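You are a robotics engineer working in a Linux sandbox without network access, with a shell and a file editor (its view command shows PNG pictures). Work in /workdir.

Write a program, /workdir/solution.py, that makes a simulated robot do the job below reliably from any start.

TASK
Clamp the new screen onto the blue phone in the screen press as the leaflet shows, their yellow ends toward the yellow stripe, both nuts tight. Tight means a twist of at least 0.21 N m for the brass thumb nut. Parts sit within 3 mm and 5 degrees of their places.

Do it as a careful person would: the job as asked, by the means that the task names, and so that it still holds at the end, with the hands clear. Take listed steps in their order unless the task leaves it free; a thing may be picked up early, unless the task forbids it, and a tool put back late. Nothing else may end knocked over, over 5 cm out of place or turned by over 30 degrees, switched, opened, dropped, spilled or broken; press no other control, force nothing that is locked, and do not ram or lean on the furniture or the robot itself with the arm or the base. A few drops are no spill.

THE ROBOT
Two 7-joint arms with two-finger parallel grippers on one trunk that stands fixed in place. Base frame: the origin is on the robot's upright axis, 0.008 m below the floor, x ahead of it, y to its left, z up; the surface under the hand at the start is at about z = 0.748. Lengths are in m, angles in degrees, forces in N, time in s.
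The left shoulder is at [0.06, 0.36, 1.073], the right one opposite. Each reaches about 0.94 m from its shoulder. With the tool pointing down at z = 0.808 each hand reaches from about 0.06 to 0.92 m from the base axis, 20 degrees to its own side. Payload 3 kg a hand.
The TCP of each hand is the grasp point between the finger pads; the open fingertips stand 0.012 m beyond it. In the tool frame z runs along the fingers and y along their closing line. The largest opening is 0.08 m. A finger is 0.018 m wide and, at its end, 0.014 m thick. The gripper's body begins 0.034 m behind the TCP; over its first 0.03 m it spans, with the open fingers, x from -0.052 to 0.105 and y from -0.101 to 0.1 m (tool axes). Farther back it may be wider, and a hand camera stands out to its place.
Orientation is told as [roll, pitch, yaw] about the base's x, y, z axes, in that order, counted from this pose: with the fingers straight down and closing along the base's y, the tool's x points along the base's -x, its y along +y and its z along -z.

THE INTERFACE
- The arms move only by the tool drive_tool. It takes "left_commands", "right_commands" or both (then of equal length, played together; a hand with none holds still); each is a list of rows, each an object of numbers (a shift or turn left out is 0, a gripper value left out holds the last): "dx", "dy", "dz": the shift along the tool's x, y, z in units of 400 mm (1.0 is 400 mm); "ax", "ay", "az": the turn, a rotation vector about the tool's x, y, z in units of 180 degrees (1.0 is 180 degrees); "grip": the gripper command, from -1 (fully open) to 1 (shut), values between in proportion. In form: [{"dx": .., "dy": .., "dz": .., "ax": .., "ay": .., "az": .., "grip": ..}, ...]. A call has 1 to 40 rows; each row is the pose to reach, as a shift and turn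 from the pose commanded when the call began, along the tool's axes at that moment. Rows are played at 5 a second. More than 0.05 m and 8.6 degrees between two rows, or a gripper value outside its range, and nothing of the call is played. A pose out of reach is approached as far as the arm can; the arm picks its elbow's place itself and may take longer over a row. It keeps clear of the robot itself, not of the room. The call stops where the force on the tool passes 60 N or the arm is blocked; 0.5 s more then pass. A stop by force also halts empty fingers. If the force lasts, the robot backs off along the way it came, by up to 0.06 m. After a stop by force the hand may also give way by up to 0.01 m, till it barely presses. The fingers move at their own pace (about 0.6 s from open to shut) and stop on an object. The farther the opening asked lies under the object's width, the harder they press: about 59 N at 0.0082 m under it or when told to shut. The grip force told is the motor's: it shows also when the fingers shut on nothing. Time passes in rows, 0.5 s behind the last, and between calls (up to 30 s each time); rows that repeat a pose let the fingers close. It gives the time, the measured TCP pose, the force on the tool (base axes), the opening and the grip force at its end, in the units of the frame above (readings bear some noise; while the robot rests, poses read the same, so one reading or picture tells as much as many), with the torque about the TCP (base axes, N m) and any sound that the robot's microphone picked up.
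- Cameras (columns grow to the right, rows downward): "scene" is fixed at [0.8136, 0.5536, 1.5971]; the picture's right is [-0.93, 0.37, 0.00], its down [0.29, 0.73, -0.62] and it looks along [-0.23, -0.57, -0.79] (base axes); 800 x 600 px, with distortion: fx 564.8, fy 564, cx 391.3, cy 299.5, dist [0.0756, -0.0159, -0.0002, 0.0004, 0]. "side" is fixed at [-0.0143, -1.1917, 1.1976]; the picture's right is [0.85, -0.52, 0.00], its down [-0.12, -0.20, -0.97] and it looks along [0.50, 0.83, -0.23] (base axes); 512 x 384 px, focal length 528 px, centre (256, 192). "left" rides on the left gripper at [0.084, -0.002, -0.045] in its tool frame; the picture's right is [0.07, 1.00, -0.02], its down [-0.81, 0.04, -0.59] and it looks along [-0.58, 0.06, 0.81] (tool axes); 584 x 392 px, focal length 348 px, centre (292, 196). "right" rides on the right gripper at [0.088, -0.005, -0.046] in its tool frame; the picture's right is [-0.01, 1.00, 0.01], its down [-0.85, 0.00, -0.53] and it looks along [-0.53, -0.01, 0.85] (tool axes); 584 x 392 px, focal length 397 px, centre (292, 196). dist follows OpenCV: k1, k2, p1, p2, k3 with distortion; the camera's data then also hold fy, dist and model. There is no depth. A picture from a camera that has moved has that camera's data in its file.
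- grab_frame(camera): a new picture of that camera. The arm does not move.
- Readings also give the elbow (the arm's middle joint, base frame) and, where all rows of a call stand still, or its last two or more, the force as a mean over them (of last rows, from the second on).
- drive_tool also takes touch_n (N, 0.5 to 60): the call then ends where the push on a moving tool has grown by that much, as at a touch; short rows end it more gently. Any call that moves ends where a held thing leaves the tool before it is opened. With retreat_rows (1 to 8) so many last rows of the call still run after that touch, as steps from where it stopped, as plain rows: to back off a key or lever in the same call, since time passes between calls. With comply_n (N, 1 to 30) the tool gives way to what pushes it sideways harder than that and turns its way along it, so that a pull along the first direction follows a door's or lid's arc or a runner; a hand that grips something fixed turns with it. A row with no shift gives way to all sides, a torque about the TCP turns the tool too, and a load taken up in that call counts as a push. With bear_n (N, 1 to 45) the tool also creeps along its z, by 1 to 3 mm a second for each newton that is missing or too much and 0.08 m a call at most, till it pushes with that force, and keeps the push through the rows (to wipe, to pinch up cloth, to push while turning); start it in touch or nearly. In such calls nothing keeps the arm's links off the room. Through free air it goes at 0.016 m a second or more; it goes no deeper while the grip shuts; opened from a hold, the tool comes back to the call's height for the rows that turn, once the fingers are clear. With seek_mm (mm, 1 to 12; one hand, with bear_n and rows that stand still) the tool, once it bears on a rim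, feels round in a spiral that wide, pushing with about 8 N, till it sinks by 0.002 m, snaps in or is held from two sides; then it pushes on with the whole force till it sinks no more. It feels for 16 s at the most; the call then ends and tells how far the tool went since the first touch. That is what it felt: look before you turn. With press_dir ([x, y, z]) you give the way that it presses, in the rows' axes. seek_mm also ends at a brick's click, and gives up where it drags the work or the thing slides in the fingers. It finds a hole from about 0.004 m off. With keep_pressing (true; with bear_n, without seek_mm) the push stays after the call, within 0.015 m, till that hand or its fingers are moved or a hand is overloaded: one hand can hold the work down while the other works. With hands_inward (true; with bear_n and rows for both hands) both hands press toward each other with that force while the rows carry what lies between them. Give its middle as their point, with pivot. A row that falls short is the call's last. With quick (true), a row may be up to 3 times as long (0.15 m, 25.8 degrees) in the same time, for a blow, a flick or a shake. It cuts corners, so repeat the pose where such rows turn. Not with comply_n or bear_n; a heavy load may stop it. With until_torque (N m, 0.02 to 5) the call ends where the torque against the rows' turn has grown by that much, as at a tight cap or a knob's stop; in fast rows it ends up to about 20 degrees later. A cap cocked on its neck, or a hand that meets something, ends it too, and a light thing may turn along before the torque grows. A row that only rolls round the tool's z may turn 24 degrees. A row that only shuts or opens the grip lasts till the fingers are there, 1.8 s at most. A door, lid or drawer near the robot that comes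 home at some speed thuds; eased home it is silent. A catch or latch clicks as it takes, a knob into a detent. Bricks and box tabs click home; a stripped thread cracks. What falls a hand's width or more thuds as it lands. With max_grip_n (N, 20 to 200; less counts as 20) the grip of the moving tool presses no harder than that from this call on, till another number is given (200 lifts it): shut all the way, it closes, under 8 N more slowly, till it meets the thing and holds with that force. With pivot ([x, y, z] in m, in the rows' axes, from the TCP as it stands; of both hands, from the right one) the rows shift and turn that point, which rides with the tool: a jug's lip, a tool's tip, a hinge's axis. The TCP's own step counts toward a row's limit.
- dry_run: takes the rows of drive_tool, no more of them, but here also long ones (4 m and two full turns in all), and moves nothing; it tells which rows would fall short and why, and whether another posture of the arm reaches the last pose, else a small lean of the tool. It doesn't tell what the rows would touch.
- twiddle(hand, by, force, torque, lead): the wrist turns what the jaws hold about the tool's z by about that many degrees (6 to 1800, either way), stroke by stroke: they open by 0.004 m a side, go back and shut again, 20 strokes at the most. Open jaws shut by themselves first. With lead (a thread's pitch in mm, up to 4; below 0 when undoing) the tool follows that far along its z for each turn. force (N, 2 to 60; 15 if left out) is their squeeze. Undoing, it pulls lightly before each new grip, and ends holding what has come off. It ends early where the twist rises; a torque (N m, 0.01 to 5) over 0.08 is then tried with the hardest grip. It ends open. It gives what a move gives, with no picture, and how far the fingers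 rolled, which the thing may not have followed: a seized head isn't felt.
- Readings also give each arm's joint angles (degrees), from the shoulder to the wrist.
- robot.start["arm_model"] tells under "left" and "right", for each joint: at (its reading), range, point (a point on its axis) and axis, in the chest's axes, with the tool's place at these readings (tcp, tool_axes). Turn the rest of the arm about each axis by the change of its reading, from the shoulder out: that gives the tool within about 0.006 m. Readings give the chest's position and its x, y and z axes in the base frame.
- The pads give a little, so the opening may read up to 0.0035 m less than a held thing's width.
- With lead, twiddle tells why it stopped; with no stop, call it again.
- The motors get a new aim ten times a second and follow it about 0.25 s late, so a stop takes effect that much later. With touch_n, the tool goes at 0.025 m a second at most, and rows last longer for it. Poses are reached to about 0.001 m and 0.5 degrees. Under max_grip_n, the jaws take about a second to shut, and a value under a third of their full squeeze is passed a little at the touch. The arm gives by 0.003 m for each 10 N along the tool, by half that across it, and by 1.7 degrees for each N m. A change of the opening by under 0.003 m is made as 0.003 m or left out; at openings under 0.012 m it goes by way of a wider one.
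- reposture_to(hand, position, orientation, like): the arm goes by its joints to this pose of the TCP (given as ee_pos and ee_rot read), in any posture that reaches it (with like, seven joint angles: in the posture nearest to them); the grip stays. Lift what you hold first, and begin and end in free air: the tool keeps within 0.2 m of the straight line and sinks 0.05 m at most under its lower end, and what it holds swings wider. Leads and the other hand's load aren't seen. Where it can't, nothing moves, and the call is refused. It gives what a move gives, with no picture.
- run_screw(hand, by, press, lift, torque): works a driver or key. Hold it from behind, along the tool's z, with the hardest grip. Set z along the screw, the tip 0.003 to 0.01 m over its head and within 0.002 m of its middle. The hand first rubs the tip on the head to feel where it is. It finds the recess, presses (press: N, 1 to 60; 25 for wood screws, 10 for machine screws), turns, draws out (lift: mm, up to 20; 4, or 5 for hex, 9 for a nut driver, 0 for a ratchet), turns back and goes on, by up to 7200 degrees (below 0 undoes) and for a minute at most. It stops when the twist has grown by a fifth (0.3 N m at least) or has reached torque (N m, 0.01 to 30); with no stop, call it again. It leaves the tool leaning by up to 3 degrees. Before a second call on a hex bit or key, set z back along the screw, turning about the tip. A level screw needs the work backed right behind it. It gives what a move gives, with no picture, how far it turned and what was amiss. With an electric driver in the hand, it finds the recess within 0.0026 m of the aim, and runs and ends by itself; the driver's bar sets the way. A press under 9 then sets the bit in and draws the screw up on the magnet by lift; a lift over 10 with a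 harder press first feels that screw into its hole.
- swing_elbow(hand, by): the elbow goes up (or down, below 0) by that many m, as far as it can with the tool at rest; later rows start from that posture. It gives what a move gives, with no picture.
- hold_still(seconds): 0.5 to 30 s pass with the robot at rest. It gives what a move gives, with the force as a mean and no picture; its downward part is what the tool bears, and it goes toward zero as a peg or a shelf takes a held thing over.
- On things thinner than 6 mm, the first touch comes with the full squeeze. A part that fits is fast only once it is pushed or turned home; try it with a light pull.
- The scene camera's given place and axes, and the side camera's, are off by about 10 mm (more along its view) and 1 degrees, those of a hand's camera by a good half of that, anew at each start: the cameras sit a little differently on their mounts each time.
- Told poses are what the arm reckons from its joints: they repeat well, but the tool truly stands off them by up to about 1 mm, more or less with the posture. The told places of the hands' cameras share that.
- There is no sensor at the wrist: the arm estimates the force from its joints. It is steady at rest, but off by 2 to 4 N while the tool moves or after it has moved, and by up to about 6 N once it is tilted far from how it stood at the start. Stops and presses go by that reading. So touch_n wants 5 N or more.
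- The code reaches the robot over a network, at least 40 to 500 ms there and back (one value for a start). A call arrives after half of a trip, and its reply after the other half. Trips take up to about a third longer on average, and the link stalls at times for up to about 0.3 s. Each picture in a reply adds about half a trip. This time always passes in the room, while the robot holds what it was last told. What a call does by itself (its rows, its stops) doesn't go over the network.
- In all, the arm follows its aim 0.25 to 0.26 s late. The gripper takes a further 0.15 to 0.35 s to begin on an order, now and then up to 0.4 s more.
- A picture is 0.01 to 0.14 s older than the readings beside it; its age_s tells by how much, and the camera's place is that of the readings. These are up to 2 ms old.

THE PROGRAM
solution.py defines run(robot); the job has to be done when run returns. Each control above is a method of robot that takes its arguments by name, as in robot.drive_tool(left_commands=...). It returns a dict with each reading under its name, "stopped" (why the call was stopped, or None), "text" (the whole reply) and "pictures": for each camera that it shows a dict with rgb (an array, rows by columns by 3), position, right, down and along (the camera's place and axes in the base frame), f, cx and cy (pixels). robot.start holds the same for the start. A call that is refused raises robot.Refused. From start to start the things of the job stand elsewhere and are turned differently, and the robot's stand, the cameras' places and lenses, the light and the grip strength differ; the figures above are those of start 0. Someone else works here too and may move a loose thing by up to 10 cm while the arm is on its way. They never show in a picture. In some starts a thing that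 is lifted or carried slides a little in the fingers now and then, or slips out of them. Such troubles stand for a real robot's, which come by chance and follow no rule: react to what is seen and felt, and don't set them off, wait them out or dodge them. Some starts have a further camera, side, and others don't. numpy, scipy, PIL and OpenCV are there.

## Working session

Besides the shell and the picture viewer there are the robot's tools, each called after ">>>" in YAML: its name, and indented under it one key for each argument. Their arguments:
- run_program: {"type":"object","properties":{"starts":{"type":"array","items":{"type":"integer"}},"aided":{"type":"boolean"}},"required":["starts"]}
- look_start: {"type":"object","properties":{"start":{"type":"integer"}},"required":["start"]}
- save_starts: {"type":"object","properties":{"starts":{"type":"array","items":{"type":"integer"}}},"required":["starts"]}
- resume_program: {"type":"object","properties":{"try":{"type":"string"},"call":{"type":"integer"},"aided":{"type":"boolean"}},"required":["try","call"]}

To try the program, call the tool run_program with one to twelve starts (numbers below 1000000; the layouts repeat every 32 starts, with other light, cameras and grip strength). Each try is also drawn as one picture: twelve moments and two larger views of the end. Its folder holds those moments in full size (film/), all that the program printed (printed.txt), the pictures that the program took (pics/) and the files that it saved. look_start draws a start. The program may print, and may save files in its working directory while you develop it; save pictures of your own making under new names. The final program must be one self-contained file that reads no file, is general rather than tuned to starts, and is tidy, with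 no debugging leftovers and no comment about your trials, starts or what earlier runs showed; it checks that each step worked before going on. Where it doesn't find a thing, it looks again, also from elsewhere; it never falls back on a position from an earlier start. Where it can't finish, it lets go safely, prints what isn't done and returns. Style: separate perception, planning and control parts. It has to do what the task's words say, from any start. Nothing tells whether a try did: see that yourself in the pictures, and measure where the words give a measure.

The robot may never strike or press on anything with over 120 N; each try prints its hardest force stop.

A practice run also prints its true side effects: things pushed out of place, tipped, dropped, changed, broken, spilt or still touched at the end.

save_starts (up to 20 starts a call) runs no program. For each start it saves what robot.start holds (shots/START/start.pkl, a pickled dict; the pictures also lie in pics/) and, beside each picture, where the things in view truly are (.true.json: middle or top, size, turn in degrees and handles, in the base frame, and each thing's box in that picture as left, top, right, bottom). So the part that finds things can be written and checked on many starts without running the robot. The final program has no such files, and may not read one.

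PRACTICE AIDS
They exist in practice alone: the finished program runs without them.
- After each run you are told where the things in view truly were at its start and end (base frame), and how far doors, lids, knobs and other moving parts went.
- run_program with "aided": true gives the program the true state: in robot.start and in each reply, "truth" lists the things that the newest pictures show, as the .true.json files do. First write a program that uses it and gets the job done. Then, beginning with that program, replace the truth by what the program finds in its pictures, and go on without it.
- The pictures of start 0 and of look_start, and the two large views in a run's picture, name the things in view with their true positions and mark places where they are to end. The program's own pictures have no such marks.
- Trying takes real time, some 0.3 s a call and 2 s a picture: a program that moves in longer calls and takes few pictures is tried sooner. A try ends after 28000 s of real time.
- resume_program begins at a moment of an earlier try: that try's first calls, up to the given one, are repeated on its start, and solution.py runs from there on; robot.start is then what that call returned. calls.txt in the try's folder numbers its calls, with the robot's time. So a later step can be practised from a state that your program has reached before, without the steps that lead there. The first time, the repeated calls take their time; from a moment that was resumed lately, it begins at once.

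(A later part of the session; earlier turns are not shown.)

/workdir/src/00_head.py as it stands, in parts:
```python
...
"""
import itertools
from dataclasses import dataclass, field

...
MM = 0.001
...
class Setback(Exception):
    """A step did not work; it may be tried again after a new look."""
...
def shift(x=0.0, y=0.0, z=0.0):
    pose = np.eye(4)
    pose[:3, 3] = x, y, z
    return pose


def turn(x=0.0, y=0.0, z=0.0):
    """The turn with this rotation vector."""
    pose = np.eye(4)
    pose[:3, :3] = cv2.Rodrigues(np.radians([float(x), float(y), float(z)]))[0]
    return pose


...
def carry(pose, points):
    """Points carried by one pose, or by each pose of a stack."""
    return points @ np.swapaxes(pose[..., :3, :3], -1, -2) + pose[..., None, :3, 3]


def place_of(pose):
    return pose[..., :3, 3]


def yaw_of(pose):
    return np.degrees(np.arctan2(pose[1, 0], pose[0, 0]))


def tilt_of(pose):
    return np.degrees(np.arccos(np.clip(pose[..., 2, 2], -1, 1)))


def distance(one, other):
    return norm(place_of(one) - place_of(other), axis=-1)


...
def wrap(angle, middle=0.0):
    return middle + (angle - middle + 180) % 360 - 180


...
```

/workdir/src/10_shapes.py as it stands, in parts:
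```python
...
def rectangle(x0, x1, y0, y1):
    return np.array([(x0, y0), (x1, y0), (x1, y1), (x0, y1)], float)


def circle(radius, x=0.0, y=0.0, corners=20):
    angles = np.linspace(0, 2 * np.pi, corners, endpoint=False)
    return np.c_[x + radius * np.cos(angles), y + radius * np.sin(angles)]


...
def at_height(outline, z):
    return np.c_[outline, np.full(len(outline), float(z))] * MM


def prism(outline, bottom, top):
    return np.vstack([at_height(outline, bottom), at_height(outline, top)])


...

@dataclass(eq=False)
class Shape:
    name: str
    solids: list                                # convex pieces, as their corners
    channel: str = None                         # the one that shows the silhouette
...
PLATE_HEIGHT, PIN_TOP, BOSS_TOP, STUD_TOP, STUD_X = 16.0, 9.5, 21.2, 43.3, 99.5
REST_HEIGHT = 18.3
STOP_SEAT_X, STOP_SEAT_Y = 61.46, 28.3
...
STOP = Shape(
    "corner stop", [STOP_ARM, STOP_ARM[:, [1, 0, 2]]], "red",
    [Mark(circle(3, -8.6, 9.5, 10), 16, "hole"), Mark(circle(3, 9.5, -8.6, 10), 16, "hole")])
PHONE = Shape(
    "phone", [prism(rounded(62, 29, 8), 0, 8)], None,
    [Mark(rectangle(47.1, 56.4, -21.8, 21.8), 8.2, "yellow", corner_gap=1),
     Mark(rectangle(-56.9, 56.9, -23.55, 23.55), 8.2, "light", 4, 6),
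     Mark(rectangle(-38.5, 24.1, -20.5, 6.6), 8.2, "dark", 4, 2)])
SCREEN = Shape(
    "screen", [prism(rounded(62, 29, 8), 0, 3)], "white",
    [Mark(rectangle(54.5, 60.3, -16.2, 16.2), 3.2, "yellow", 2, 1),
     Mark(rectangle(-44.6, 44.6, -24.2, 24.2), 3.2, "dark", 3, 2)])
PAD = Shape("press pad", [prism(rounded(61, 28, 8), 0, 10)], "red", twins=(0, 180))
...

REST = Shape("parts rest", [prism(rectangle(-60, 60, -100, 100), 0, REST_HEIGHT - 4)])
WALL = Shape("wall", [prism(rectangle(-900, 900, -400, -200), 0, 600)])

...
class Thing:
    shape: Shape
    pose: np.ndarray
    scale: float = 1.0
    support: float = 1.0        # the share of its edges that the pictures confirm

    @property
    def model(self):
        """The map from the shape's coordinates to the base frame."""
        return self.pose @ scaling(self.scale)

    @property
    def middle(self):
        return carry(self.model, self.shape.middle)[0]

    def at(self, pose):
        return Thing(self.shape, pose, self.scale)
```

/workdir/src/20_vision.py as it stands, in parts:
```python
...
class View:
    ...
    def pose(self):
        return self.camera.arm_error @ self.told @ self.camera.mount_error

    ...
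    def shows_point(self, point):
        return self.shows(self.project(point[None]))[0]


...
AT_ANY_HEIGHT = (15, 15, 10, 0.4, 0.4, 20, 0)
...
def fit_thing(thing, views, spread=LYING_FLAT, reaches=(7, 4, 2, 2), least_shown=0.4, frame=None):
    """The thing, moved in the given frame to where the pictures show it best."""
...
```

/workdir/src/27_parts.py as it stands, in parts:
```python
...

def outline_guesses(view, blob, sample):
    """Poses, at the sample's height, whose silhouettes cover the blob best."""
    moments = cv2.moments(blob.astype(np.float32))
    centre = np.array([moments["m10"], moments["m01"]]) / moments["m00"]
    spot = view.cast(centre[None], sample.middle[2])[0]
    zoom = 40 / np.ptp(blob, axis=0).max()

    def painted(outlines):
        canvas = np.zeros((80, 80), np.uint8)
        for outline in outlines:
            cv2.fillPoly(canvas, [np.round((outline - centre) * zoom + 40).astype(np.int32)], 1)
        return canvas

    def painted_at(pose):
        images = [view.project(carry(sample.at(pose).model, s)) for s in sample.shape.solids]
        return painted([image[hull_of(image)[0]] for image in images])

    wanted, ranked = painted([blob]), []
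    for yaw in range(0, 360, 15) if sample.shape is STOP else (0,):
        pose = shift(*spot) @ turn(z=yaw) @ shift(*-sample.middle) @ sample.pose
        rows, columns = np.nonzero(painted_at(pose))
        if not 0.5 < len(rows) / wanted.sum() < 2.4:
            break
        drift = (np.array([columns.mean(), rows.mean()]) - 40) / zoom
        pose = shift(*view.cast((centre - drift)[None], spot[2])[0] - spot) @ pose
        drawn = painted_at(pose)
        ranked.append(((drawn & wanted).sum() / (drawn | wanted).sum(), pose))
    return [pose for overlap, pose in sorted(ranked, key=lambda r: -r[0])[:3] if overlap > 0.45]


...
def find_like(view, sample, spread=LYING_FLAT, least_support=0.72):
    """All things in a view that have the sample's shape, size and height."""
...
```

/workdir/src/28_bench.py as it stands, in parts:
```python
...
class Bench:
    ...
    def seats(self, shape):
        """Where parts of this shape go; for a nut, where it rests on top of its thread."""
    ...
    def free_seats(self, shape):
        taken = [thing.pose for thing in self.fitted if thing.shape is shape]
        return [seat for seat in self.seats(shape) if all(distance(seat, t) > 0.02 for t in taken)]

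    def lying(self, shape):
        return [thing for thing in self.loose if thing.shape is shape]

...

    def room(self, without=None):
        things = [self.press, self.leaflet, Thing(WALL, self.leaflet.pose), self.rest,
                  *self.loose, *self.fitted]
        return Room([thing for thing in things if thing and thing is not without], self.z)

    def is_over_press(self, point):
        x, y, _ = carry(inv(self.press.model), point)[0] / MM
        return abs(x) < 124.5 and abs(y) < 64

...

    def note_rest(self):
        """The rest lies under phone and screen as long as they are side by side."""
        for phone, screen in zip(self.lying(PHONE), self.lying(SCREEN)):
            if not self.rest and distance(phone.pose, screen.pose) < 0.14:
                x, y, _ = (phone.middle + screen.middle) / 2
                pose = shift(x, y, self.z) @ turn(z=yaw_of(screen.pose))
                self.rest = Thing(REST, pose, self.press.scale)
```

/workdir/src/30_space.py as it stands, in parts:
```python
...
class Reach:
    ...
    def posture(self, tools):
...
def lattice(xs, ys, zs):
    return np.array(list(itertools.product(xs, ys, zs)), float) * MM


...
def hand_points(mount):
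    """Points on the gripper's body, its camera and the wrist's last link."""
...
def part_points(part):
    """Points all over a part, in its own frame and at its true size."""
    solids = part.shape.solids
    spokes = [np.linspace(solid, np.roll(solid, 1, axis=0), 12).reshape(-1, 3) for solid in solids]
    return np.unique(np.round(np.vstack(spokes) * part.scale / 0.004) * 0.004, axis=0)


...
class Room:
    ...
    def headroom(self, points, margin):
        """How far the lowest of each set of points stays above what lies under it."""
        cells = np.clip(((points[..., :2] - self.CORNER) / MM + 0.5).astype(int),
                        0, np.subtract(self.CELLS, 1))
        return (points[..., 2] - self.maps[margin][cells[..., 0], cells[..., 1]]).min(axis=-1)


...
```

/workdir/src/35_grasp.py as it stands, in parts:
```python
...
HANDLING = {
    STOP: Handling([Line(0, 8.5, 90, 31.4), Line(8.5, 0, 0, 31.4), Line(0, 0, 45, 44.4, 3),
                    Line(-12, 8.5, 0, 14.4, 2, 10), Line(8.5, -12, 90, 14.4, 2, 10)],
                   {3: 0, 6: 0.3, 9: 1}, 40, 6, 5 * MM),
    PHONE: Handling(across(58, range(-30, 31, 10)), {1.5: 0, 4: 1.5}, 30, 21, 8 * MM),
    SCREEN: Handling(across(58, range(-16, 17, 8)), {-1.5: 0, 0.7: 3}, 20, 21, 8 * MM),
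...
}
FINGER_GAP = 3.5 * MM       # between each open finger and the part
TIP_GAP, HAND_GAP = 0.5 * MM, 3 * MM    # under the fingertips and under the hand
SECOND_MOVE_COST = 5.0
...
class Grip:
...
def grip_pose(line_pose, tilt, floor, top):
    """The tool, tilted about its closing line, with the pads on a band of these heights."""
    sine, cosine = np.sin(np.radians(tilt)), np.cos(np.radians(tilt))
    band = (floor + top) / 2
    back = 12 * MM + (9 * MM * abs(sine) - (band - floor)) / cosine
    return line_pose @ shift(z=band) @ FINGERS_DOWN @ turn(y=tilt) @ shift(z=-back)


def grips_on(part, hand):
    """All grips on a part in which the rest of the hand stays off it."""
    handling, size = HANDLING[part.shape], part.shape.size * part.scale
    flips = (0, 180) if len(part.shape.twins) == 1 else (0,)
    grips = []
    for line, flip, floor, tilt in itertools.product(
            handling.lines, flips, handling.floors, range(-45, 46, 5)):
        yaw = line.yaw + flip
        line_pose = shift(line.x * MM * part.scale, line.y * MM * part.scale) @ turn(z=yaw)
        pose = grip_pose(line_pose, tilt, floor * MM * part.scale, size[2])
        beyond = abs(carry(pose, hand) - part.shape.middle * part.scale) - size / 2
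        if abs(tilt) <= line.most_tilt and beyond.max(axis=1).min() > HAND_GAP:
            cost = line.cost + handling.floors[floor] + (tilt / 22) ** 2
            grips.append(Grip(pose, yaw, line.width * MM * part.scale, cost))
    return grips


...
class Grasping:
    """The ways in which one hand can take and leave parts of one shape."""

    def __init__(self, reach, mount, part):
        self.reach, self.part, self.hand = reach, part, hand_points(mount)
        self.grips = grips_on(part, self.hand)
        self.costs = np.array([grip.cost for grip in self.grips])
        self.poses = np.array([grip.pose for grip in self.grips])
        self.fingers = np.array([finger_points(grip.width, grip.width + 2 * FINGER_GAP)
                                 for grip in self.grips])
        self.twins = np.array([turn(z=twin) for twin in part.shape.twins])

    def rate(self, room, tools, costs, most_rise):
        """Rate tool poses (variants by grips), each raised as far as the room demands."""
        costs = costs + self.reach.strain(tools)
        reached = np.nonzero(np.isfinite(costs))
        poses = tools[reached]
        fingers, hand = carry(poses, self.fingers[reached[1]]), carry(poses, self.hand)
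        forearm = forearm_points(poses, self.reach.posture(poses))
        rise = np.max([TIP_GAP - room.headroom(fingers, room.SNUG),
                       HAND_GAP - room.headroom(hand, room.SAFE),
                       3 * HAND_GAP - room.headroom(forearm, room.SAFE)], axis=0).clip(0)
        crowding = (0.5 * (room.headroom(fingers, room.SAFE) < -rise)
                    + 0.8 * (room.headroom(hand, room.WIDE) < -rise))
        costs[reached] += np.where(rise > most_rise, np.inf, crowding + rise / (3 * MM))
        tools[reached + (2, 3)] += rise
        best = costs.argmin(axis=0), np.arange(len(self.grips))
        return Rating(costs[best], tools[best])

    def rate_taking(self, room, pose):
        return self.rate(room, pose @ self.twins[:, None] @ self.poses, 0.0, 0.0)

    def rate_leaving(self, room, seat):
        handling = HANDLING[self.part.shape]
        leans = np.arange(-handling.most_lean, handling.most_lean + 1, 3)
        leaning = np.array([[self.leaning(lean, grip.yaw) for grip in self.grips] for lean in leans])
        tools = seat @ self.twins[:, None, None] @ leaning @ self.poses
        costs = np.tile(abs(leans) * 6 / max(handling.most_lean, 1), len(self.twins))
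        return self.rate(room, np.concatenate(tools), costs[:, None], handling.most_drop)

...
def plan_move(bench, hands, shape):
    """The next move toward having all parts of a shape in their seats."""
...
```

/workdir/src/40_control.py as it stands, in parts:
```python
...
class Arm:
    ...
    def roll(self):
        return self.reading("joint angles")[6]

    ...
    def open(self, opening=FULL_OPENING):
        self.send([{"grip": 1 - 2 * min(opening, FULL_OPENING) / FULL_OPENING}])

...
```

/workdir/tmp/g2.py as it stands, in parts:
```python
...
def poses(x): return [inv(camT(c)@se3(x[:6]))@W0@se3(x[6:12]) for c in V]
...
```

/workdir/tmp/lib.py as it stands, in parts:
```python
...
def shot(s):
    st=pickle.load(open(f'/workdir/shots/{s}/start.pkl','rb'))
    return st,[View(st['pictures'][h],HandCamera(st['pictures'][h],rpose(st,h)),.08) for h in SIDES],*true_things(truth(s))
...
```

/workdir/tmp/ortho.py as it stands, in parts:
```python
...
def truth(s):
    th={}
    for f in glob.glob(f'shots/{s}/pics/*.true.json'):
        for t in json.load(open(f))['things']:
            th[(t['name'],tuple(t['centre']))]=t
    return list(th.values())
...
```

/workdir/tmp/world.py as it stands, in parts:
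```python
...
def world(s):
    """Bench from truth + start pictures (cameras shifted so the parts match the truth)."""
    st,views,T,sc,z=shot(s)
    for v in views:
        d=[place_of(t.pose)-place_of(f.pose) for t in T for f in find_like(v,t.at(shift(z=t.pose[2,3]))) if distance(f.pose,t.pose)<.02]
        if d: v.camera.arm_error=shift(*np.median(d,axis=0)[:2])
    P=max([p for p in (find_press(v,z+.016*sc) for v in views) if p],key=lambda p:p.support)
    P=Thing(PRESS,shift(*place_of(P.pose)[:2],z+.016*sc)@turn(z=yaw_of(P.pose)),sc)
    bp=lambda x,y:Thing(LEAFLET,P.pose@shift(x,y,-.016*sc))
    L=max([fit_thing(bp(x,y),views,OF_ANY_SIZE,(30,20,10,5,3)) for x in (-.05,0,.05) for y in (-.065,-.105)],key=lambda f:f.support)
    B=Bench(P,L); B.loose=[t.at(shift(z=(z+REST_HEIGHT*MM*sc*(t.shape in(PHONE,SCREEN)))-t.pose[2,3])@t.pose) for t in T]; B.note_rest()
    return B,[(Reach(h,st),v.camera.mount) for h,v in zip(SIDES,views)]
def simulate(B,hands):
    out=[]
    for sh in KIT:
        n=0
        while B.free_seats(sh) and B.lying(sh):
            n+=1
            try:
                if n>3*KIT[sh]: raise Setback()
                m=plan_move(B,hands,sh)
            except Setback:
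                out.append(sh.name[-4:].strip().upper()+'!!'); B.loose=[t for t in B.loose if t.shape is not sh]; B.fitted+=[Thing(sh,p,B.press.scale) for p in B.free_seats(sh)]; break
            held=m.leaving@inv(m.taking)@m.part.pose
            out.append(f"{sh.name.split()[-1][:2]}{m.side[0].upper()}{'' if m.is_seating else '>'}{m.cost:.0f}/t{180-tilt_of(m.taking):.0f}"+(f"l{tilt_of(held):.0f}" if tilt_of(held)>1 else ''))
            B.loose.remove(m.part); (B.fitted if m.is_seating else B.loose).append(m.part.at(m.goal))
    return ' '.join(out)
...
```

View /workdir/tmp/v.png

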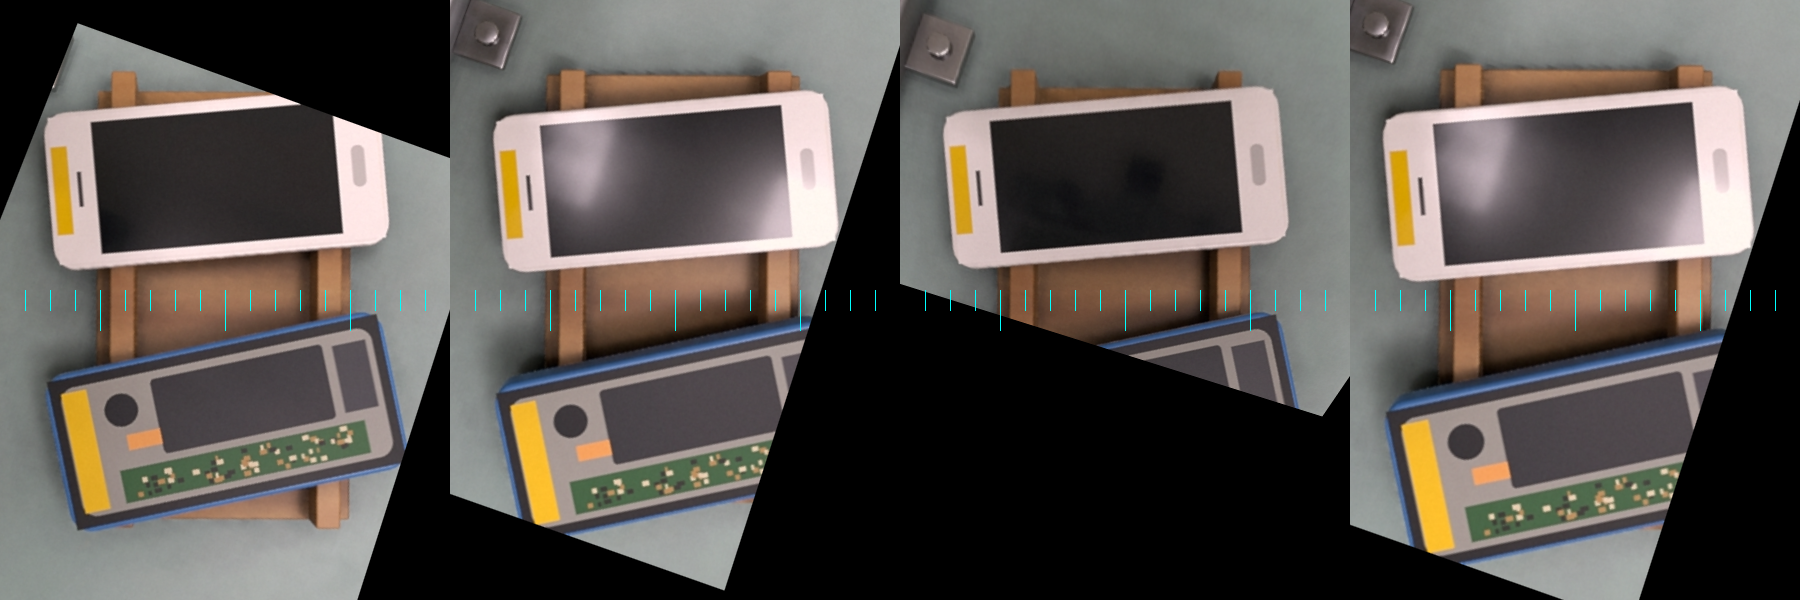

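```bash
cd /workdir && rm -f tmp/v.png && python3 - <<'E'
p='src/35_grasp.py'; s=open(p).read()
a=s.index("def grips_on"); b=s.index("@dataclass\nclass Rating")
s=s[:a]+'''def pinches(part):
    """Yield the grips that hold a part between the jaws."""
    handling, unit_length = HANDLING[part.shape], MM * part.scale
    flips = (0, 180) if len(part.shape.twins) == 1 else (0,)
    for line, flip, floor, tilt in itertools.product(handling.lines, flips, handling.floors, TILTS):
        if abs(tilt) <= line.most_tilt:
            yaw = line.yaw + flip
            line_pose = shift(line.x * unit_length, line.y * unit_length) @ turn(z=yaw)
            yield Grip(grip_pose(line_pose, tilt, floor * unit_length, part.size[2]), yaw,
                       line.width * unit_length,
                       line.cost + handling.floors[floor] + (tilt / 22) ** 2)


def pushes(part):
    """Yield the grips that set both fingertips, side by side, just behind one edge of a part."""
    floor, top = -3 * MM if part.shape is SCREEN else 2 * MM, part.size[2]
    for yaw, flip, tilt in itertools.product(range(0, 360, 90), (0, 180), TILTS):
        slant = np.radians(abs(tilt))
        behind = (part.size[yaw // 90 % 2] / 2 + FINGER_GAP
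                  + 9 * MM / np.cos(slant) + (top - floor) / 2 * np.tan(slant))
        line_pose = turn(z=yaw) @ shift(x=-behind) @ turn(z=flip)
        yield Grip(grip_pose(line_pose, tilt, floor, top), yaw, 0.15 * part.size[1], (tilt / 22) ** 2)


'''+s[b:]
s=s.replace("FINGER_GAP = 3.5","TILTS = range(-45, 46, 5)   # of the tool about its closing line\nFINGER_GAP = 3.5")
s=s.replace('''    def __init__(self, reach, mount, part):
        self.reach, self.part, self.hand = reach, part, hand_points(mount)
        self.grips = grips_on(part, self.hand)
''','''    def __init__(self, reach, mount, part, grips):
        self.reach, self.part, self.hand = reach, part, hand_points(mount)
        self.grips = [grip for grip in grips if self.spares_part(grip)]
''')
s=s.replace('''    def rate(self, room''','''    def spares_part(self, grip):
        """Whether all of the hand but its fingers stays off the part."""
        from_middle = carry(grip.pose, self.hand) - self.part.shape.middle * self.part.scale
        return (abs(from_middle) - self.part.size / 2).max(axis=1).min() > HAND_GAP

    def rate(self, room''')
s=s.replace('''    def rate_leaving(''','''    def rate_pushing(self, room, pose, yaw):
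        costs = np.array([0.0 if grip.yaw == yaw else np.inf for grip in self.grips])
        return self.rate(room, pose @ self.poses[None], costs, 0.0)

    def rate_leaving(''')
a=s.index("@dataclass\nclass Move")
s=s[:a]+'''SEATING, SETTING_ASIDE, PUSHING = "seat", "set aside", "push"


@dataclass
class Move:
    """One hand brings a part into its seat or, on the way there, to another place."""
    kind: str
    side: str
    part: Thing
    goal: np.ndarray        # the part's pose afterwards
    width: float
    taking: np.ndarray      # the tool's poses
    leaving: np.ndarray
    cost: float


def cheapest_move(kind, grasping, part, goal, taking, leaving):
    costs = grasping.costs + taking.costs + leaving.costs
    best = costs.argmin()
    return Move(kind, grasping.reach.side, part, goal, grasping.grips[best].width,
                taking.tools[best], leaving.tools[best], costs[best])


def by_cost(move):
    return move.cost


def is_free(room, part, pose):
    return room.headroom(carry(pose, part_points(part)), room.SNUG) > -3 * MM


def spare_places(bench, room, part):
    """Poses, on the rest or on bare bench before the press, where a part can wait."""
    radius = norm(part.size[:2]) / 2
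    spots = carry(bench.press.pose, lattice(range(-210, 301, 30), range(110, 261, 30), (0,)))
    spots[:, 2] = bench.z
    free = np.full(len(spots), 0.17)
    for ring in np.arange(0.16, -0.001, -0.01):
        height = np.clip(ring - radius - 0.04, 2 * MM, 0.03)
        around = spots[:, None] + at_height(circle(ring / MM, corners=48), height / MM)
        free[room.headroom(around, room.SAFE) < 0] = ring
    chosen = []
    for index in np.argsort(0.15 * abs(spots[:, 1]) - free):
        apart = all(norm(spots[index] - other) > 0.1 for other in chosen)
        if len(chosen) < 4 and free[index] > part.size[1] / 2 + 0.02 and apart:
            chosen.append(spots[index])
    yaws = yaw_of(bench.press.pose) + np.arange(0, 360 // len(part.shape.twins), 45)
    places = [shift(*spot) @ turn(z=yaw) for spot in chosen for yaw in yaws]
    if bench.rest and part.shape in (PHONE, SCREEN):
        ribs = bench.rest.pose @ shift(z=REST_HEIGHT * MM * part.scale)
        places += [ribs @ shift(y=y) @ turn(z=yaw) for y in (-0.045, 0.045) for yaw in (0, 180)]
    return [place for place in places if is_free(room, part, place)]


def push_ways(bench, room, part):
    """Yield (direction in the part's frame, end pose) for pushes with nothing in the way."""
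    for yaw in range(0, 360, 90):
        for length in np.arange(0.015, 0.09, 0.015):
            end = part.pose @ shift(*turn(z=yaw)[:3, 0] * length)
            if not (bench.bears(end) and is_free(room, part, end)):
                break
            yield yaw, end


class MovePlanner:
    """Chooses the moves that bring the parts of one shape into their seats."""

    def __init__(self, bench, hands, shape):
        sample = Thing(shape, np.eye(4), bench.press.scale)
        self.bench, self.shape = bench, shape
        self.pinching = [Grasping(*hand, sample, pinches(sample)) for hand in hands]
        self.pushing = [Grasping(*hand, sample, pushes(sample)) for hand in hands]

    def next_move(self):
        best = self.seating()
        seat = best.goal
        if best.cost > 1.5 * SECOND_MOVE_COST:
            for part in self.bench.lying(self.shape):
                best = min([best, *self.detours(part, seat)], key=by_cost)
        if not np.isfinite(best.cost):
            raise Setback(f"no hand can bring the {self.shape.name} to its seat")
        return best

    def seating(self):
        """The cheapest move in the best pairing of loose parts with free seats."""
        moves = []
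        for part in self.bench.lying(self.shape):
            room = self.bench.room(without=part)
            takings = [(hand, hand.rate_taking(room, part.pose)) for hand in self.pinching]
            moves.append([
                min((cheapest_move(SEATING, hand, part, seat, taking, hand.rate_leaving(room, seat))
                     for hand, taking in takings), key=by_cost)
                for seat in self.bench.free_seats(self.shape)])
        pairs = linear_sum_assignment([[min(move.cost, 100) for move in row] for row in moves])
        return min((moves[i][j] for i, j in zip(*pairs)), key=by_cost)

    def detours(self, part, seat):
        """Yield first moves after which a new grip brings the part to the seat."""
        room = self.bench.room(without=part)
        leavings = [(hand, hand.rate_leaving(room, seat)) for hand in self.pinching]

        def onward(place):
            return SECOND_MOVE_COST + min(
                cheapest_move(SEATING, hand, part, seat, hand.rate_taking(room, place), leaving).cost
                for hand, leaving in leavings)

        takings = [(hand, hand.rate_taking(room, part.pose)) for hand in self.pinching]
        for place in spare_places(self.bench, room, part):
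            move = min((cheapest_move(SETTING_ASIDE, hand, part, place, taking,
                                      hand.rate_taking(room, place))
                        for hand, taking in takings), key=by_cost)
            yield replace(move, cost=move.cost + onward(place))
        for yaw, place in push_ways(self.bench, room, part):
            move = min((cheapest_move(PUSHING, hand, part, place,
                                      hand.rate_pushing(room, part.pose, yaw),
                                      hand.rate_pushing(room, place, yaw))
                        for hand in self.pushing), key=by_cost)
            yield replace(move, cost=move.cost + onward(place) + SECOND_MOVE_COST)


'''
open(p,'w').write(s)
p='src/10_shapes.py'; s=open(p).read()
s=s.replace('''    def at(self, pose):''','''    @property
    def size(self):
        return self.shape.size * self.scale

    def at(self, pose):''')
open(p,'w').write(s)
p='src/28_bench.py'; s=open(p).read()
s=s.replace('''    def is_over_press''','''    def bears(self, pose):
        """Whether a part at this pose lies on the bench or squarely on the rest."""
        if pose[2, 3] < self.z + 4 * MM:
            return True
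        return bool(self.rest) and all(abs(place_of(inv(self.rest.pose) @ pose)[:2]) < (0.02, 0.05))

    def is_over_press''')
open(p,'w').write(s)
p='tmp/world.py'; s=open(p).read()
s=s.replace("plan_move(B,hands,sh)","MovePlanner(B,hands,sh).next_move()").replace("{'' if m.is_seating else '>'}","{'' if m.kind==SEATING else '>' if m.kind!=PUSHING else '~'}").replace("m.is_seating","m.kind==SEATING")
open(p,'w').write(s)
E
export OMP_NUM_THREADS=1 OPENBLAS_NUM_THREADS=1; (python3 tmp/world.py 12 19 22 7 > tmp/a.txt 2>&1 & python3 tmp/world.py 24 29 9 11 > tmp/b.txt 2>&1; wait); cat tmp/a.txt tmp/b.txt
```

```text
Traceback (most recent call last):
  File "/workdir/tmp/world.py", line 31, in <module>
    B,hands=world(s); t0=time.time(); o=simulate(B,hands); r=inv(B.press.pose)@B.leaflet.pose
                                        ~~~~~~~~^^^^^^^^^
  File "/workdir/tmp/world.py", line 22, in simulate
    m=MovePlanner(B,hands,sh).next_move()
  File "/workdir/src/35_grasp.py", line 227, in next_move
    best = min([best, *self.detours(part, seat)], key=by_cost)
               ^^^^^^^^^^^^^^^^^^^^^^^^^^^^^^^^^
  File "/workdir/src/35_grasp.py", line 260, in detours
    yield replace(move, cost=move.cost + onward(place))
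          ^^^^^^^
NameError: name 'replace' is not defined. Did you mean: 'place'?
Traceback (most recent call last):
  File "/workdir/tmp/world.py", line 31, in <module>
    B,hands=world(s); t0=time.time(); o=simulate(B,hands); r=inv(B.press.pose)@B.leaflet.pose
                                        ~~~~~~~~^^^^^^^^^
  File "/workdir/tmp/world.py", line 22, in simulate
    m=MovePlanner(B,hands,sh).next_move()
  File "/workdir/src/35_grasp.py", line 227, in next_move
    best = min([best, *self.detours(part, seat)], key=by_cost)
               ^^^^^^^^^^^^^^^^^^^^^^^^^^^^^^^^^
  File "/workdir/src/35_grasp.py", line 260, in detours
    yield replace(move, cost=move.cost + onward(place))
          ^^^^^^^
NameError: name 'replace' is not defined. Did you mean: 'place'?
```

```bash
cd /workdir && sed -i 's/^from dataclasses import dataclass, field/from dataclasses import dataclass, field, replace/' src/00_head.py; export OMP_NUM_THREADS=1 OPENBLAS_NUM_THREADS=1; (python3 tmp/world.py 12 19 22 7 > tmp/a.txt 2>&1 & python3 tmp/world.py 24 29 9 11 > tmp/b.txt 2>&1; wait); cat tmp/a.txt tmp/b.txt
```

```text
12 L-0.126,0.9 stL0/t0 stL1/t10 stR1/t10 stR6/t30 phR7/t15l15 REEN!! paL2/t10 baL1/t20 nuL0/t5 nuL2/t25 9s
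19 L-0.111,0.7 stL2/t10 stL2/t15 stL2/t10 stL>11/t5 stR6/t30 phR7/t15l15 REEN!! paR5/t10l15 baL1/t15 nuL0/t0 nuL3/t30 11s
22 L-0.114,0.5 stR1/t0 stL2/t15 stL6/t35 stL>9/t5 stR2/t20 phR3/t10l6 REEN!! paR3/t15l6 baL7/t40 nuR0/t10 nuR1/t20 11s
7 L-0.101,1.0 stR1/t0 stL3/t15 stL>6/t0 stR1/t5 stL>7/t15 stR1/t15 phR0/t5 scR1/t0 paR2/t25 baR2/t0 nuL0/t15 nuR1/t10 14s
24 L-0.113,0.7 stL1/t5 stL1/t15 stL2/t20 stR8/t30l3 phR6/t5l15 scR~21/t25 scR7/t10l15 paL2/t25 baL2/t25 nuL0/t0 nuR0/t15 11s
29 L-0.080,0.6 stL1/t5 stL1/t5 stL1/t10 stL1/t0 phL3/t15 scR>7/t10 scL1/t10 paR>7/t20 paL0/t5 baL0/t15 nuL0/t10 nuL0/t10 11s
9 L-0.089,0.7 stR1/t0 stR1/t10 stL1/t10 stL>10/t15 stR4/t30 phR3/t5 scR1/t15 paR1/t15 baR0/t15 nuR1/t5 nuL2/t20 9s
11 L-0.096,0.7 stL0/t0 stL1/t15 stL2/t15 stL>8/t0 stR0/t0 phR0/t5 scR1/t0 paR3/t25 baR1/t10 nuL0/t0 nuL2/t25 11s
```

```bash
cd /workdir && cat > tmp/t.py <<'E'
from world import *
for s in (12,19,22):
    B,h=world(s); S=B.lying(SCREEN)[0]; B.loose.remove(B.lying(PHONE)[0])
    M=MovePlanner(B,h,SCREEN); room=B.room(S); g=M.pushing[1]
    print(s,[(y,round(distance(e,S.pose),3)) for y,e in push_ways(B,room,S)])
    T=S.pose@g.poses; po=g.reach.posture(T)
    for i in range(len(T)):
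        if place_of(T[i])[0]>S.middle[0]+.02 and po.slack[i]>-.02: print('  ',g.grips[i].yaw,round(180-tilt_of(T[i])),po.slack[i].round(3),po.bend[i].round(),po.roll[i].round(),room.headroom(carry(T[i],g.fingers[i]),room.SNUG).round(4),room.headroom(carry(T[i],g.hand),room.SAFE).round(3))
E
python3 tmp/t.py
```

```text
12 [(0, np.float64(0.015)), (270, np.float64(0.015)), (270, np.float64(0.03)), (270, np.float64(0.045)), (270, np.float64(0.06)), (270, np.float64(0.075))]
   270 25 -0.015 40.0 -174.0 0.0012 0.033
   270 30 -0.005 34.0 -174.0 0.0012 0.027
   270 35 0.002 24.0 -172.0 0.0012 0.022
   270 40 0.007 14.0 -169.0 0.0012 0.016
   270 45 0.009 6.0 9.0 0.0012 -0.028
   270 40 0.007 14.0 11.0 0.0012 -0.02
   270 35 0.002 24.0 8.0 0.0012 -0.011
   270 30 -0.005 34.0 6.0 0.0012 -0.002
   270 25 -0.015 40.0 6.0 0.0012 0.007
19 [(0, np.float64(0.015)), (180, np.float64(0.015)), (270, np.float64(0.015)), (270, np.float64(0.03)), (270, np.float64(0.045)), (270, np.float64(0.06)), (270, np.float64(0.075))]
   270 30 -0.017 35.0 -174.0 0.0012 0.027
   270 35 -0.01 29.0 -173.0 0.0012 0.022
   270 40 -0.005 22.0 -172.0 0.0012 0.016
   270 45 -0.002 16.0 10.0 0.0012 -0.024
   270 40 -0.005 22.0 8.0 0.0012 -0.015
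   270 35 -0.01 29.0 7.0 0.0012 -0.006
   270 30 -0.017 35.0 6.0 0.0012 0.003
22 [(270, np.float64(0.015)), (270, np.float64(0.03)), (270, np.float64(0.045)), (270, np.float64(0.06)), (270, np.float64(0.075))]
   270 20 -0.02 48.0 -163.0 0.0007 0.038
   270 25 -0.008 42.0 -161.0 0.0007 0.032
   270 30 0.001 34.0 -158.0 0.0007 0.027
   270 35 0.008 23.0 -151.0 0.0007 0.021
   270 40 0.013 16.0 -143.0 0.0007 0.015
   270 45 0.018 8.0 -150.0 0.0007 0.009
   270 45 0.018 8.0 30.0 0.0007 -0.031
   270 40 0.013 16.0 37.0 0.0007 -0.022
   270 35 0.008 23.0 29.0 0.0007 -0.013
   270 30 0.001 34.0 22.0 0.0007 -0.004
   270 25 -0.008 42.0 19.0 0.0007 0.005
   270 20 -0.02 48.0 17.0 0.0007 0.014
```

```bash
cd /workdir && cat > tmp/t.py <<'E'
from world import *
R2 = Shape("parts rest", [prism(rectangle(-55, 55, -93, 93), 0, 4)]+[prism(rectangle(x-5, x+5, -93, 93), 0, 18) for x in (-42,42)], "red")
out=[];ims=[]
for s in range(32):
    st,views,T,sc,z=shot(s); v=views[1]
    R=[t for t in truth(s) if 'rest' in t['name']]
    F=[find_like(v,Thing(sh,shift(z=z+REST_HEIGHT*MM*sc),sc),AT_ANY_HEIGHT) for sh in (PHONE,SCREEN)]
    if not R or not all(F): continue
    R=R[0]; tS=[t for t in T if t.shape is SCREEN][0]; tP=[t for t in T if t.shape is PHONE][0]
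    v.camera.arm_error=shift(*(tS.middle-F[1][0].middle))
    g=Thing(R2,shift(*((tS.middle+tP.middle)/2)[:2],z)@turn(z=yaw_of(tS.pose)))
    f=fit_thing(g,[v],(15,15,0,0,0,10,.04),(20,14,8,4,2))
    Rp=shift(*R['centre'][:2],z)@turn(z=R['yaw']); e=inv(Rp)@f.pose; e0=inv(Rp)@g.pose
    out.append((s,*R['size'],*place_of(e0)[:2]*1e3,wrap(2*yaw_of(e0))/2,*place_of(e)[:2]*1e3,wrap(2*yaw_of(e))/2,f.scale,f.support))
np.set_printoptions(precision=3); print(np.array(out).round(3))
E
python3 tmp/t.py
```

```text
[[  0.      0.113   0.179   0.017  -4.137  -3.858   4.     -3.153   1.086  -0.246   0.976   0.607]
 [  1.      0.116   0.188   0.017   2.305   1.09    1.      1.289   0.619   0.853   1.023   0.381]
 [  2.      0.116   0.184   0.017  -1.172  -2.424 -10.     -2.677   0.902   0.376   0.996   0.415]
 [  4.      0.11    0.198   0.018  -1.095  -0.224  -6.      0.334  -6.19    0.981   1.009   0.463]
 [  5.      0.112   0.18    0.017   2.429  -2.086  -1.      0.913   6.239  -0.859   1.023   0.418]
 [  6.      0.104   0.177   0.018   3.09   -6.058   1.      0.495  -0.331   0.526   0.957   0.531]
 [  7.      0.109   0.201   0.019 -12.791  -4.57   -3.     -5.822   3.765  -0.129   1.099   0.565]
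 [  8.      0.11    0.186   0.019  -0.3    -3.148  10.      3.113  -5.199   0.606   1.066   0.465]
 [  9.      0.114   0.185   0.019   0.201  -3.348   1.      2.575   0.64    0.511   1.001   0.63 ]
 [ 10.      0.117   0.195   0.019  -3.798  -6.39   -8.     -0.816   1.611  -0.721   1.066   0.554]
 [ 11.      0.117   0.175   0.019   3.923 -10.706   6.     -4.664   0.324  -0.566   0.959   0.557]
 [ 12.      0.11    0.195   0.017   4.273   5.171  -5.      1.408  -2.244   0.82    1.024   0.421]
 [ 14.      0.111   0.195   0.017  -3.394  -6.981   7.      0.183   0.701  -0.304   1.049   0.433]
 [ 15.      0.108   0.179   0.019  -5.     -5.958   9.      2.055   1.612  -0.411   0.983   0.451]
 [ 16.      0.103   0.204   0.017   1.186 -18.023   6.      0.018  -1.491  -3.388   1.11    0.241]
 [ 17.      0.109   0.199   0.018  -0.189  -3.157   0.     -2.181  -0.357   0.758   1.08    0.485]
 [ 18.      0.112   0.179   0.019  10.616  -3.131  -1.     -2.559   1.645  -1.085   0.985   0.51 ]
 [ 20.      0.116   0.175   0.019   5.9    -4.631  29.      0.341  10.907  -0.384   1.061   0.521]
 [ 21.      0.109   0.184   0.019  -1.578  -0.095   5.      0.298   0.636  -0.248   1.002   0.548]
 [ 23.      0.117   0.192   0.018  -8.726   5.464 -28.    -12.021   5.586 -15.091   1.028   0.14 ]
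 [ 24.      0.117   0.18    0.017   0.416  -0.572 -11.     -1.291   7.116  -0.072   1.045   0.411]
 [ 25.      0.106   0.19    0.018   0.235   6.016  -8.      4.837  -0.279   0.49    1.032   0.412]
 [ 26.      0.104   0.182   0.019   4.355  -9.697   9.      1.983   0.784   0.389   0.985   0.379]
 [ 29.      0.112   0.177   0.017  10.649  -1.761  -2.     -4.191   0.443  -0.65    0.964   0.522]
 [ 30.      0.112   0.179   0.018  -4.791  -6.288   7.      2.771   0.792   0.485   0.969   0.462]]
```

```bash
cd /workdir && python3 - <<'E'
p='src/10_shapes.py'; s=open(p).read()
s=s.replace('''REST = Shape("parts rest", [prism(rectangle(-60, 60, -100, 100), 0, REST_HEIGHT - 4)])
''','')
s=s.replace('''

@dataclass(eq=False)
class Thing:''','''

def rest_shape(width, length, height):
    """The ribbed rest of phone and screen, whose measures vary on their own."""
    ribs = [prism(rectangle(x - RIB_WIDTH / 2, x + RIB_WIDTH / 2, -length / 2, length / 2), 0, height)
            for x in (-0.38 * width, 0.38 * width)]
    board = prism(rectangle(-width / 2, width / 2, -length / 2, length / 2), 0, 4)
    return Shape("parts rest", [board, *ribs], "red")


@dataclass(eq=False)
class Thing:''').replace("REST_HEIGHT = 18.3","REST_HEIGHT, RIB_WIDTH = 18.3, 10.0")
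open(p,'w').write(s)

p='src/27_parts.py'; s=open(p).read()
s=s.replace('''def outline_guesses''','''def find_rest(views, riders, bench_z):
    """The rest, sought round the parts that lie on it."""
    x, y, top = np.mean([place_of(rider.pose) for rider in riders], axis=0)
    height = (top - bench_z) / MM
    views = [view for view in views if view.shows_point(np.array([x, y, top]))]
    shifts = (0,) if len(riders) > 1 else (-0.045, 0.045)

    def best_fit(shapes, poses, reaches):
        fits = [fit_thing(Thing(shape, pose), views, reaches=reaches)
                for shape in shapes for pose in poses]
        return max(fits, key=lambda fit: fit.support)

    poses = [shift(x, y, bench_z) @ turn(z=yaw_of(riders[0].pose) + yaw) @ shift(y=aside)
             for yaw in range(-45, 46, 15) for aside in shifts]
    rough = best_fit([rest_shape(111, 188, height)], poses, (20, 14, 8, 4, 3))
    shapes = [rest_shape(width, length, height)
              for width in (104, 108, 112, 116) for length in range(176, 205, 7)]
    return best_fit(shapes, [rough.pose], (8, 4, 2))


def outline_guesses''')
open(p,'w').write(s)

p='src/28_bench.py'; s=open(p).read()
a=s.index("    def note_rest")
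s=s[:a]+'''    def note_rest(self, views):
        if self.riders:
            self.rest = find_rest(views, self.riders, self.z)

    def with_rest_at(self, pose):
        """The bench as it will be once the rest has been slid to this pose."""
        bench, slide = copy.copy(self), pose @ inv(self.rest.pose)
        bench.rest = self.rest.at(pose)
        bench.loose = [t.at(slide @ t.pose) if t in self.riders else t for t in self.loose]
        return bench


'''
s=s.replace('''    def room(self, without=None):''','''    @property
    def riders(self):
        """The parts that lie on the rest."""
        return [part for part in self.lying(SCREEN) + self.lying(PHONE)
                if part.pose[2, 3] > self.z + 0.01 and not self.is_over_press(part.middle)]

    def room(self, *without):''').replace("thing is not without","thing not in without")
open(p,'w').write(s)

p='src/35_grasp.py'; s=open(p).read()
s=s.replace("room(without=part)","room(part)")
s=s.replace('''@dataclass
class Rating''','''def rib_grips(rest):
    """Yield the grips that hold the rest by a rib."""
    for rib, y, flip, tilt in itertools.product(
            rest.shape.solids[1:], np.linspace(-0.075, 0.075, 11), (90, 270), TILTS):
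        line_pose = shift(rib[:, 0].mean(), y) @ turn(z=flip)
        yield Grip(grip_pose(line_pose, tilt, 8 * MM, rest.size[2]), flip,
                   (RIB_WIDTH + 8) * MM, (tilt / 22) ** 2)


@dataclass
class Rating''')
s=s.replace('SEATING, SETTING_ASIDE, PUSHING = "seat", "set aside", "push"','SEATING, SETTING_ASIDE, PUSHING, SLIDING = "seat", "set aside", "push", "slide"')
s=s.replace("np.arange(0.015, 0.09, 0.015)","np.arange(0.02, 0.17, 0.02)")
s=s.replace('''class MovePlanner''','''def slide_ways(bench):
    """Yield the poses to which the rest can be slid with what lies on it."""
    load = [bench.rest, *bench.riders]
    room = bench.room(*load)
    for yaw in range(90, 271, 30):
        for length in np.arange(0.02, 0.11, 0.02):
            slide = shift(*turn(z=yaw)[:3, 0] * length)
            if not all(is_free(room, thing, slide @ thing.pose) for thing in load):
                break
            yield slide @ bench.rest.pose


def plan_slides(bench, hands, goals):
    """Yield the cheapest move that slides the rest to each of these poses."""
    rest = bench.rest
    graspings = [Grasping(*hand, rest, rib_grips(rest)) for hand in hands]
    takings = [(hand, hand.rate_taking(bench.room(rest), rest.pose)) for hand in graspings]
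    room = bench.room(rest, *bench.riders)
    for goal in goals:
        yield min((cheapest_move(SLIDING, hand, rest, goal, taking, hand.rate_taking(room, goal))
                   for hand, taking in takings), key=by_cost)


class MovePlanner''')
s=s.replace("self.bench, self.shape = bench, shape","self.bench, self.hands, self.shape = bench, hands, shape")
s=s.replace("def onward(place):","def onward(place, room=room):")
s=s.rstrip()+'''
        if self.bench.rest and part in self.bench.riders:
            for move in plan_slides(self.bench, self.hands, slide_ways(self.bench)):
                after = self.bench.with_rest_at(move.goal)
                rider = after.lying(part.shape)[0]
                cost = move.cost + onward(rider.pose, after.room(rider)) + SECOND_MOVE_COST
                yield replace(move, cost=cost + distance(rider.pose, part.pose) / 0.03)


'''
open(p,'w').write(s)
p='src/00_head.py'; s=open(p).read()
s=s.replace("import itertools","import copy\nimport itertools")
open(p,'w').write(s)
p='tmp/world.py'; s=open(p).read()
s=s.replace("; B.note_rest()","""
    R=[t for t in truth(s) if 'rest' in t['name']]; S=B.lying(SCREEN)[0]
    R=R[0] if R else dict(centre=(S.middle+B.lying(PHONE)[0].middle)/2,yaw=yaw_of(S.pose),size=(.11,.19))
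    B.rest=Thing(rest_shape(R['size'][0]/MM,R['size'][1]/MM,REST_HEIGHT*sc),shift(*R['centre'][:2],z)@turn(z=R['yaw'])); B.views=views""")
s=s.replace("'>' if m.kind!=PUSHING else '~'","{PUSHING:'~',SLIDING:'=',SETTING_ASIDE:'>'}[m.kind]").replace("            B.loose.remove(m.part)","            if m.kind==SLIDING: B=B.with_rest_at(m.goal); out[-1]+=f'd{distance(m.goal,m.part.pose):.2f}'; continue\n            B.loose.remove(m.part)")
open(p,'w').write(s)
E
cat > tmp/t.py <<'E'
from world import *
out=[]
for s in range(0,32):
    B,h=world(s)
    try: f=find_rest(B.views,B.riders,B.z)
    except Exception as e: continue
    e=inv(B.rest.pose)@f.pose
    out.append((s,*place_of(e)[:2]*1e3,wrap(2*yaw_of(e))/2,*(f.size-B.rest.size)[:2]*1e3,f.support*100))
print(np.array(out).round().astype(int).T)
E
export OMP_NUM_THREADS=1 OPENBLAS_NUM_THREADS=1; (python3 tmp/world.py 12 19 22 24 20 23 1 > tmp/a.txt 2>&1 & python3 tmp/t.py > tmp/b.txt 2>&1; wait); cat tmp/a.txt tmp/b.txt
```

```text
12 L-0.126,0.9 stL0/t0 stL1/t10 stR1/t10 stR6/t30 phR7/t15l15 scR=20/t0d0.06 scR8/t5l18 paL2/t10 baL1/t20 nuL0/t5 nuL2/t25 12s
19 L-0.111,0.7 stL2/t10 stL2/t15 stL2/t10 stL>11/t5 stR6/t30 phR7/t15l15 REEN!! paR5/t10l15 baL1/t15 nuL0/t0 nuL3/t30 11s
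22 L-0.114,0.5 stR1/t0 stL2/t15 stL6/t35 stL>9/t5 stR2/t20 phR3/t10l6 scR=16/t0d0.08 scR4/t15l6 paR3/t15l6 baL7/t40 nuR0/t10 nuR1/t20 11s
24 L-0.113,0.7 stL1/t5 stL1/t15 stL2/t20 stR8/t30l3 phR6/t5l15 scR=18/t0d0.02 scR7/t10l15 paL2/t25 baL2/t25 nuL0/t0 nuR0/t15 11s
20 L-0.114,0.9 stL0/t0 stL1/t10 stL2/t20 stL7/t40 phR6/t15l12 scR6/t15l15 paR5/t10l12 baL1/t20 nuL0/t0 nuR0/t15 7s
23 L-0.114,0.8 stL1/t5 stL1/t10 stL1/t10 stL3/t25 phR6/t20l12 scR>8/t0 scL3/t20 paR6/t25l12 baL0/t10 nuL0/t5 nuR0/t15 10s
1 L-0.111,0.6 stL0/t0 stL1/t10 stL1/t15 stR1/t10 phR5/t15 scR1/t5 paR2/t25 baR0/t0 nuL0/t5 nuL1/t20 8s
[[  0   1   2   3   4   5   6   7   8   9  10  11  12  13  14  15  16  17  18  19  20  21  23  24  25  26  27  28  29  30  31]
 [  0   0  -2   1   4   0   0   0   2   0  -4   0   1  -1  -1   3   6   1  -2   0   1   1   3  -4   1  -1  -2   1  -2   0   1]
 [ -1   2  -9   5   4  -2  -1   4  -8   1  -1  -1  -1  10   2   3   0   2   3  10   0   0   3  -2   1  -2  -1  11   2   2   0]
 [  0   0   0  -1   1  -1   1   0   0   0  -1  23   1  -1   0   0 -14   1  -1   2   0   0   0   0   0   0   0   0   0   0   0]
 [ -1   0  -8  -3   2  -4   4  -1   6  -2  -5  -5  -2  -6   1   0   1   3   4   6   0   3  -5  -5   2   0   0   1   4   4   1]
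 [ -3   2  -8   5   6  -4  -1   3  18  -2  -5   1  -5  -7   2   4   0   5  11  14   1  -1   5  -4   7   8   5 -21   6   4  -1]
 [ 63  49  39  52  58  42  51  64  51  75  58  42  46  42  51  46  38  50  67  43  63  45  57  47  56  51  55  61  74  50  56]]
```

```bash
cd /workdir && cat > tmp/t.py <<'E'
from world import *
B,h=world(19); S=B.lying(SCREEN)[0]; B.loose.remove(B.lying(PHONE)[0]); B.loose=[t for t in B.loose if t.shape is not STOP]
B.fitted=[Thing(sh,p,B.press.scale) for sh in (STOP,PHONE) for p in B.seats(sh)]
M=MovePlanner(B,h,SCREEN); room=B.room(S); print(B.press.pose[:3,3],yaw_of(B.press.pose),B.rest.middle,yaw_of(B.rest.pose),B.lying(PAD)[0].middle)
for g in M.pinching:
    r=g.rate_leaving(room,B.seats(SCREEN)[0]); print(np.isfinite(r.costs).sum(),r.costs.min())
for m in plan_slides(B,h,slide_ways(B)):
    a=B.with_rest_at(m.goal); S2=a.lying(SCREEN)[0]
    print(place_of(m.goal)[:2]-place_of(B.rest.pose)[:2],round(m.cost,1),M.pinching[1].rate_taking(a.room(S2),S2.pose).costs.min().round(1),end='; ')
E
python3 tmp/t.py
```

```text
[0.812 0.048 0.759] 104.5785708477061 [ 0.863 -0.253  0.752] -86.0 [ 0.634 -0.285  0.747]
145 0.0
156 5.625020225001089
[0.   0.02] 0.0 inf; [0.   0.04] 0.0 inf; [0.   0.06] 0.0 inf; [-0.01   0.017] 0.0 inf; [-0.02   0.035] 0.0 inf; [-0.03   0.052] 0.0 inf; [-0.04   0.069] 0.0 inf; [-0.05   0.087] 0.0 inf; [-0.017  0.01 ] 0.0 inf; [-0.035  0.02 ] 0.0 inf; [-0.052  0.03 ] 0.0 inf; [-0.02  0.  ] 0.0 inf; [-0.04  0.  ] 0.0 inf; [-0.06  0.  ] 0.0 0.8; [-0.017 -0.01 ] 0.0 inf; [-0.035 -0.02 ] 0.0 inf; [-0.052 -0.03 ] 0.0 inf; [-0.01  -0.017] 0.0 inf; [-0.02  -0.035] 0.0 inf; [-0.03  -0.052] 0.0 inf; [-0.04  -0.069] 0.0 inf; [-0.05  -0.087] 0.0 inf; [ 0.   -0.02] 0.0 inf; [ 0.   -0.04] 0.0 inf; [ 0.   -0.06] 0.0 inf; [ 0.   -0.08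] 0.0 inf; [ 0.  -0.1] 0.0 inf; 
```

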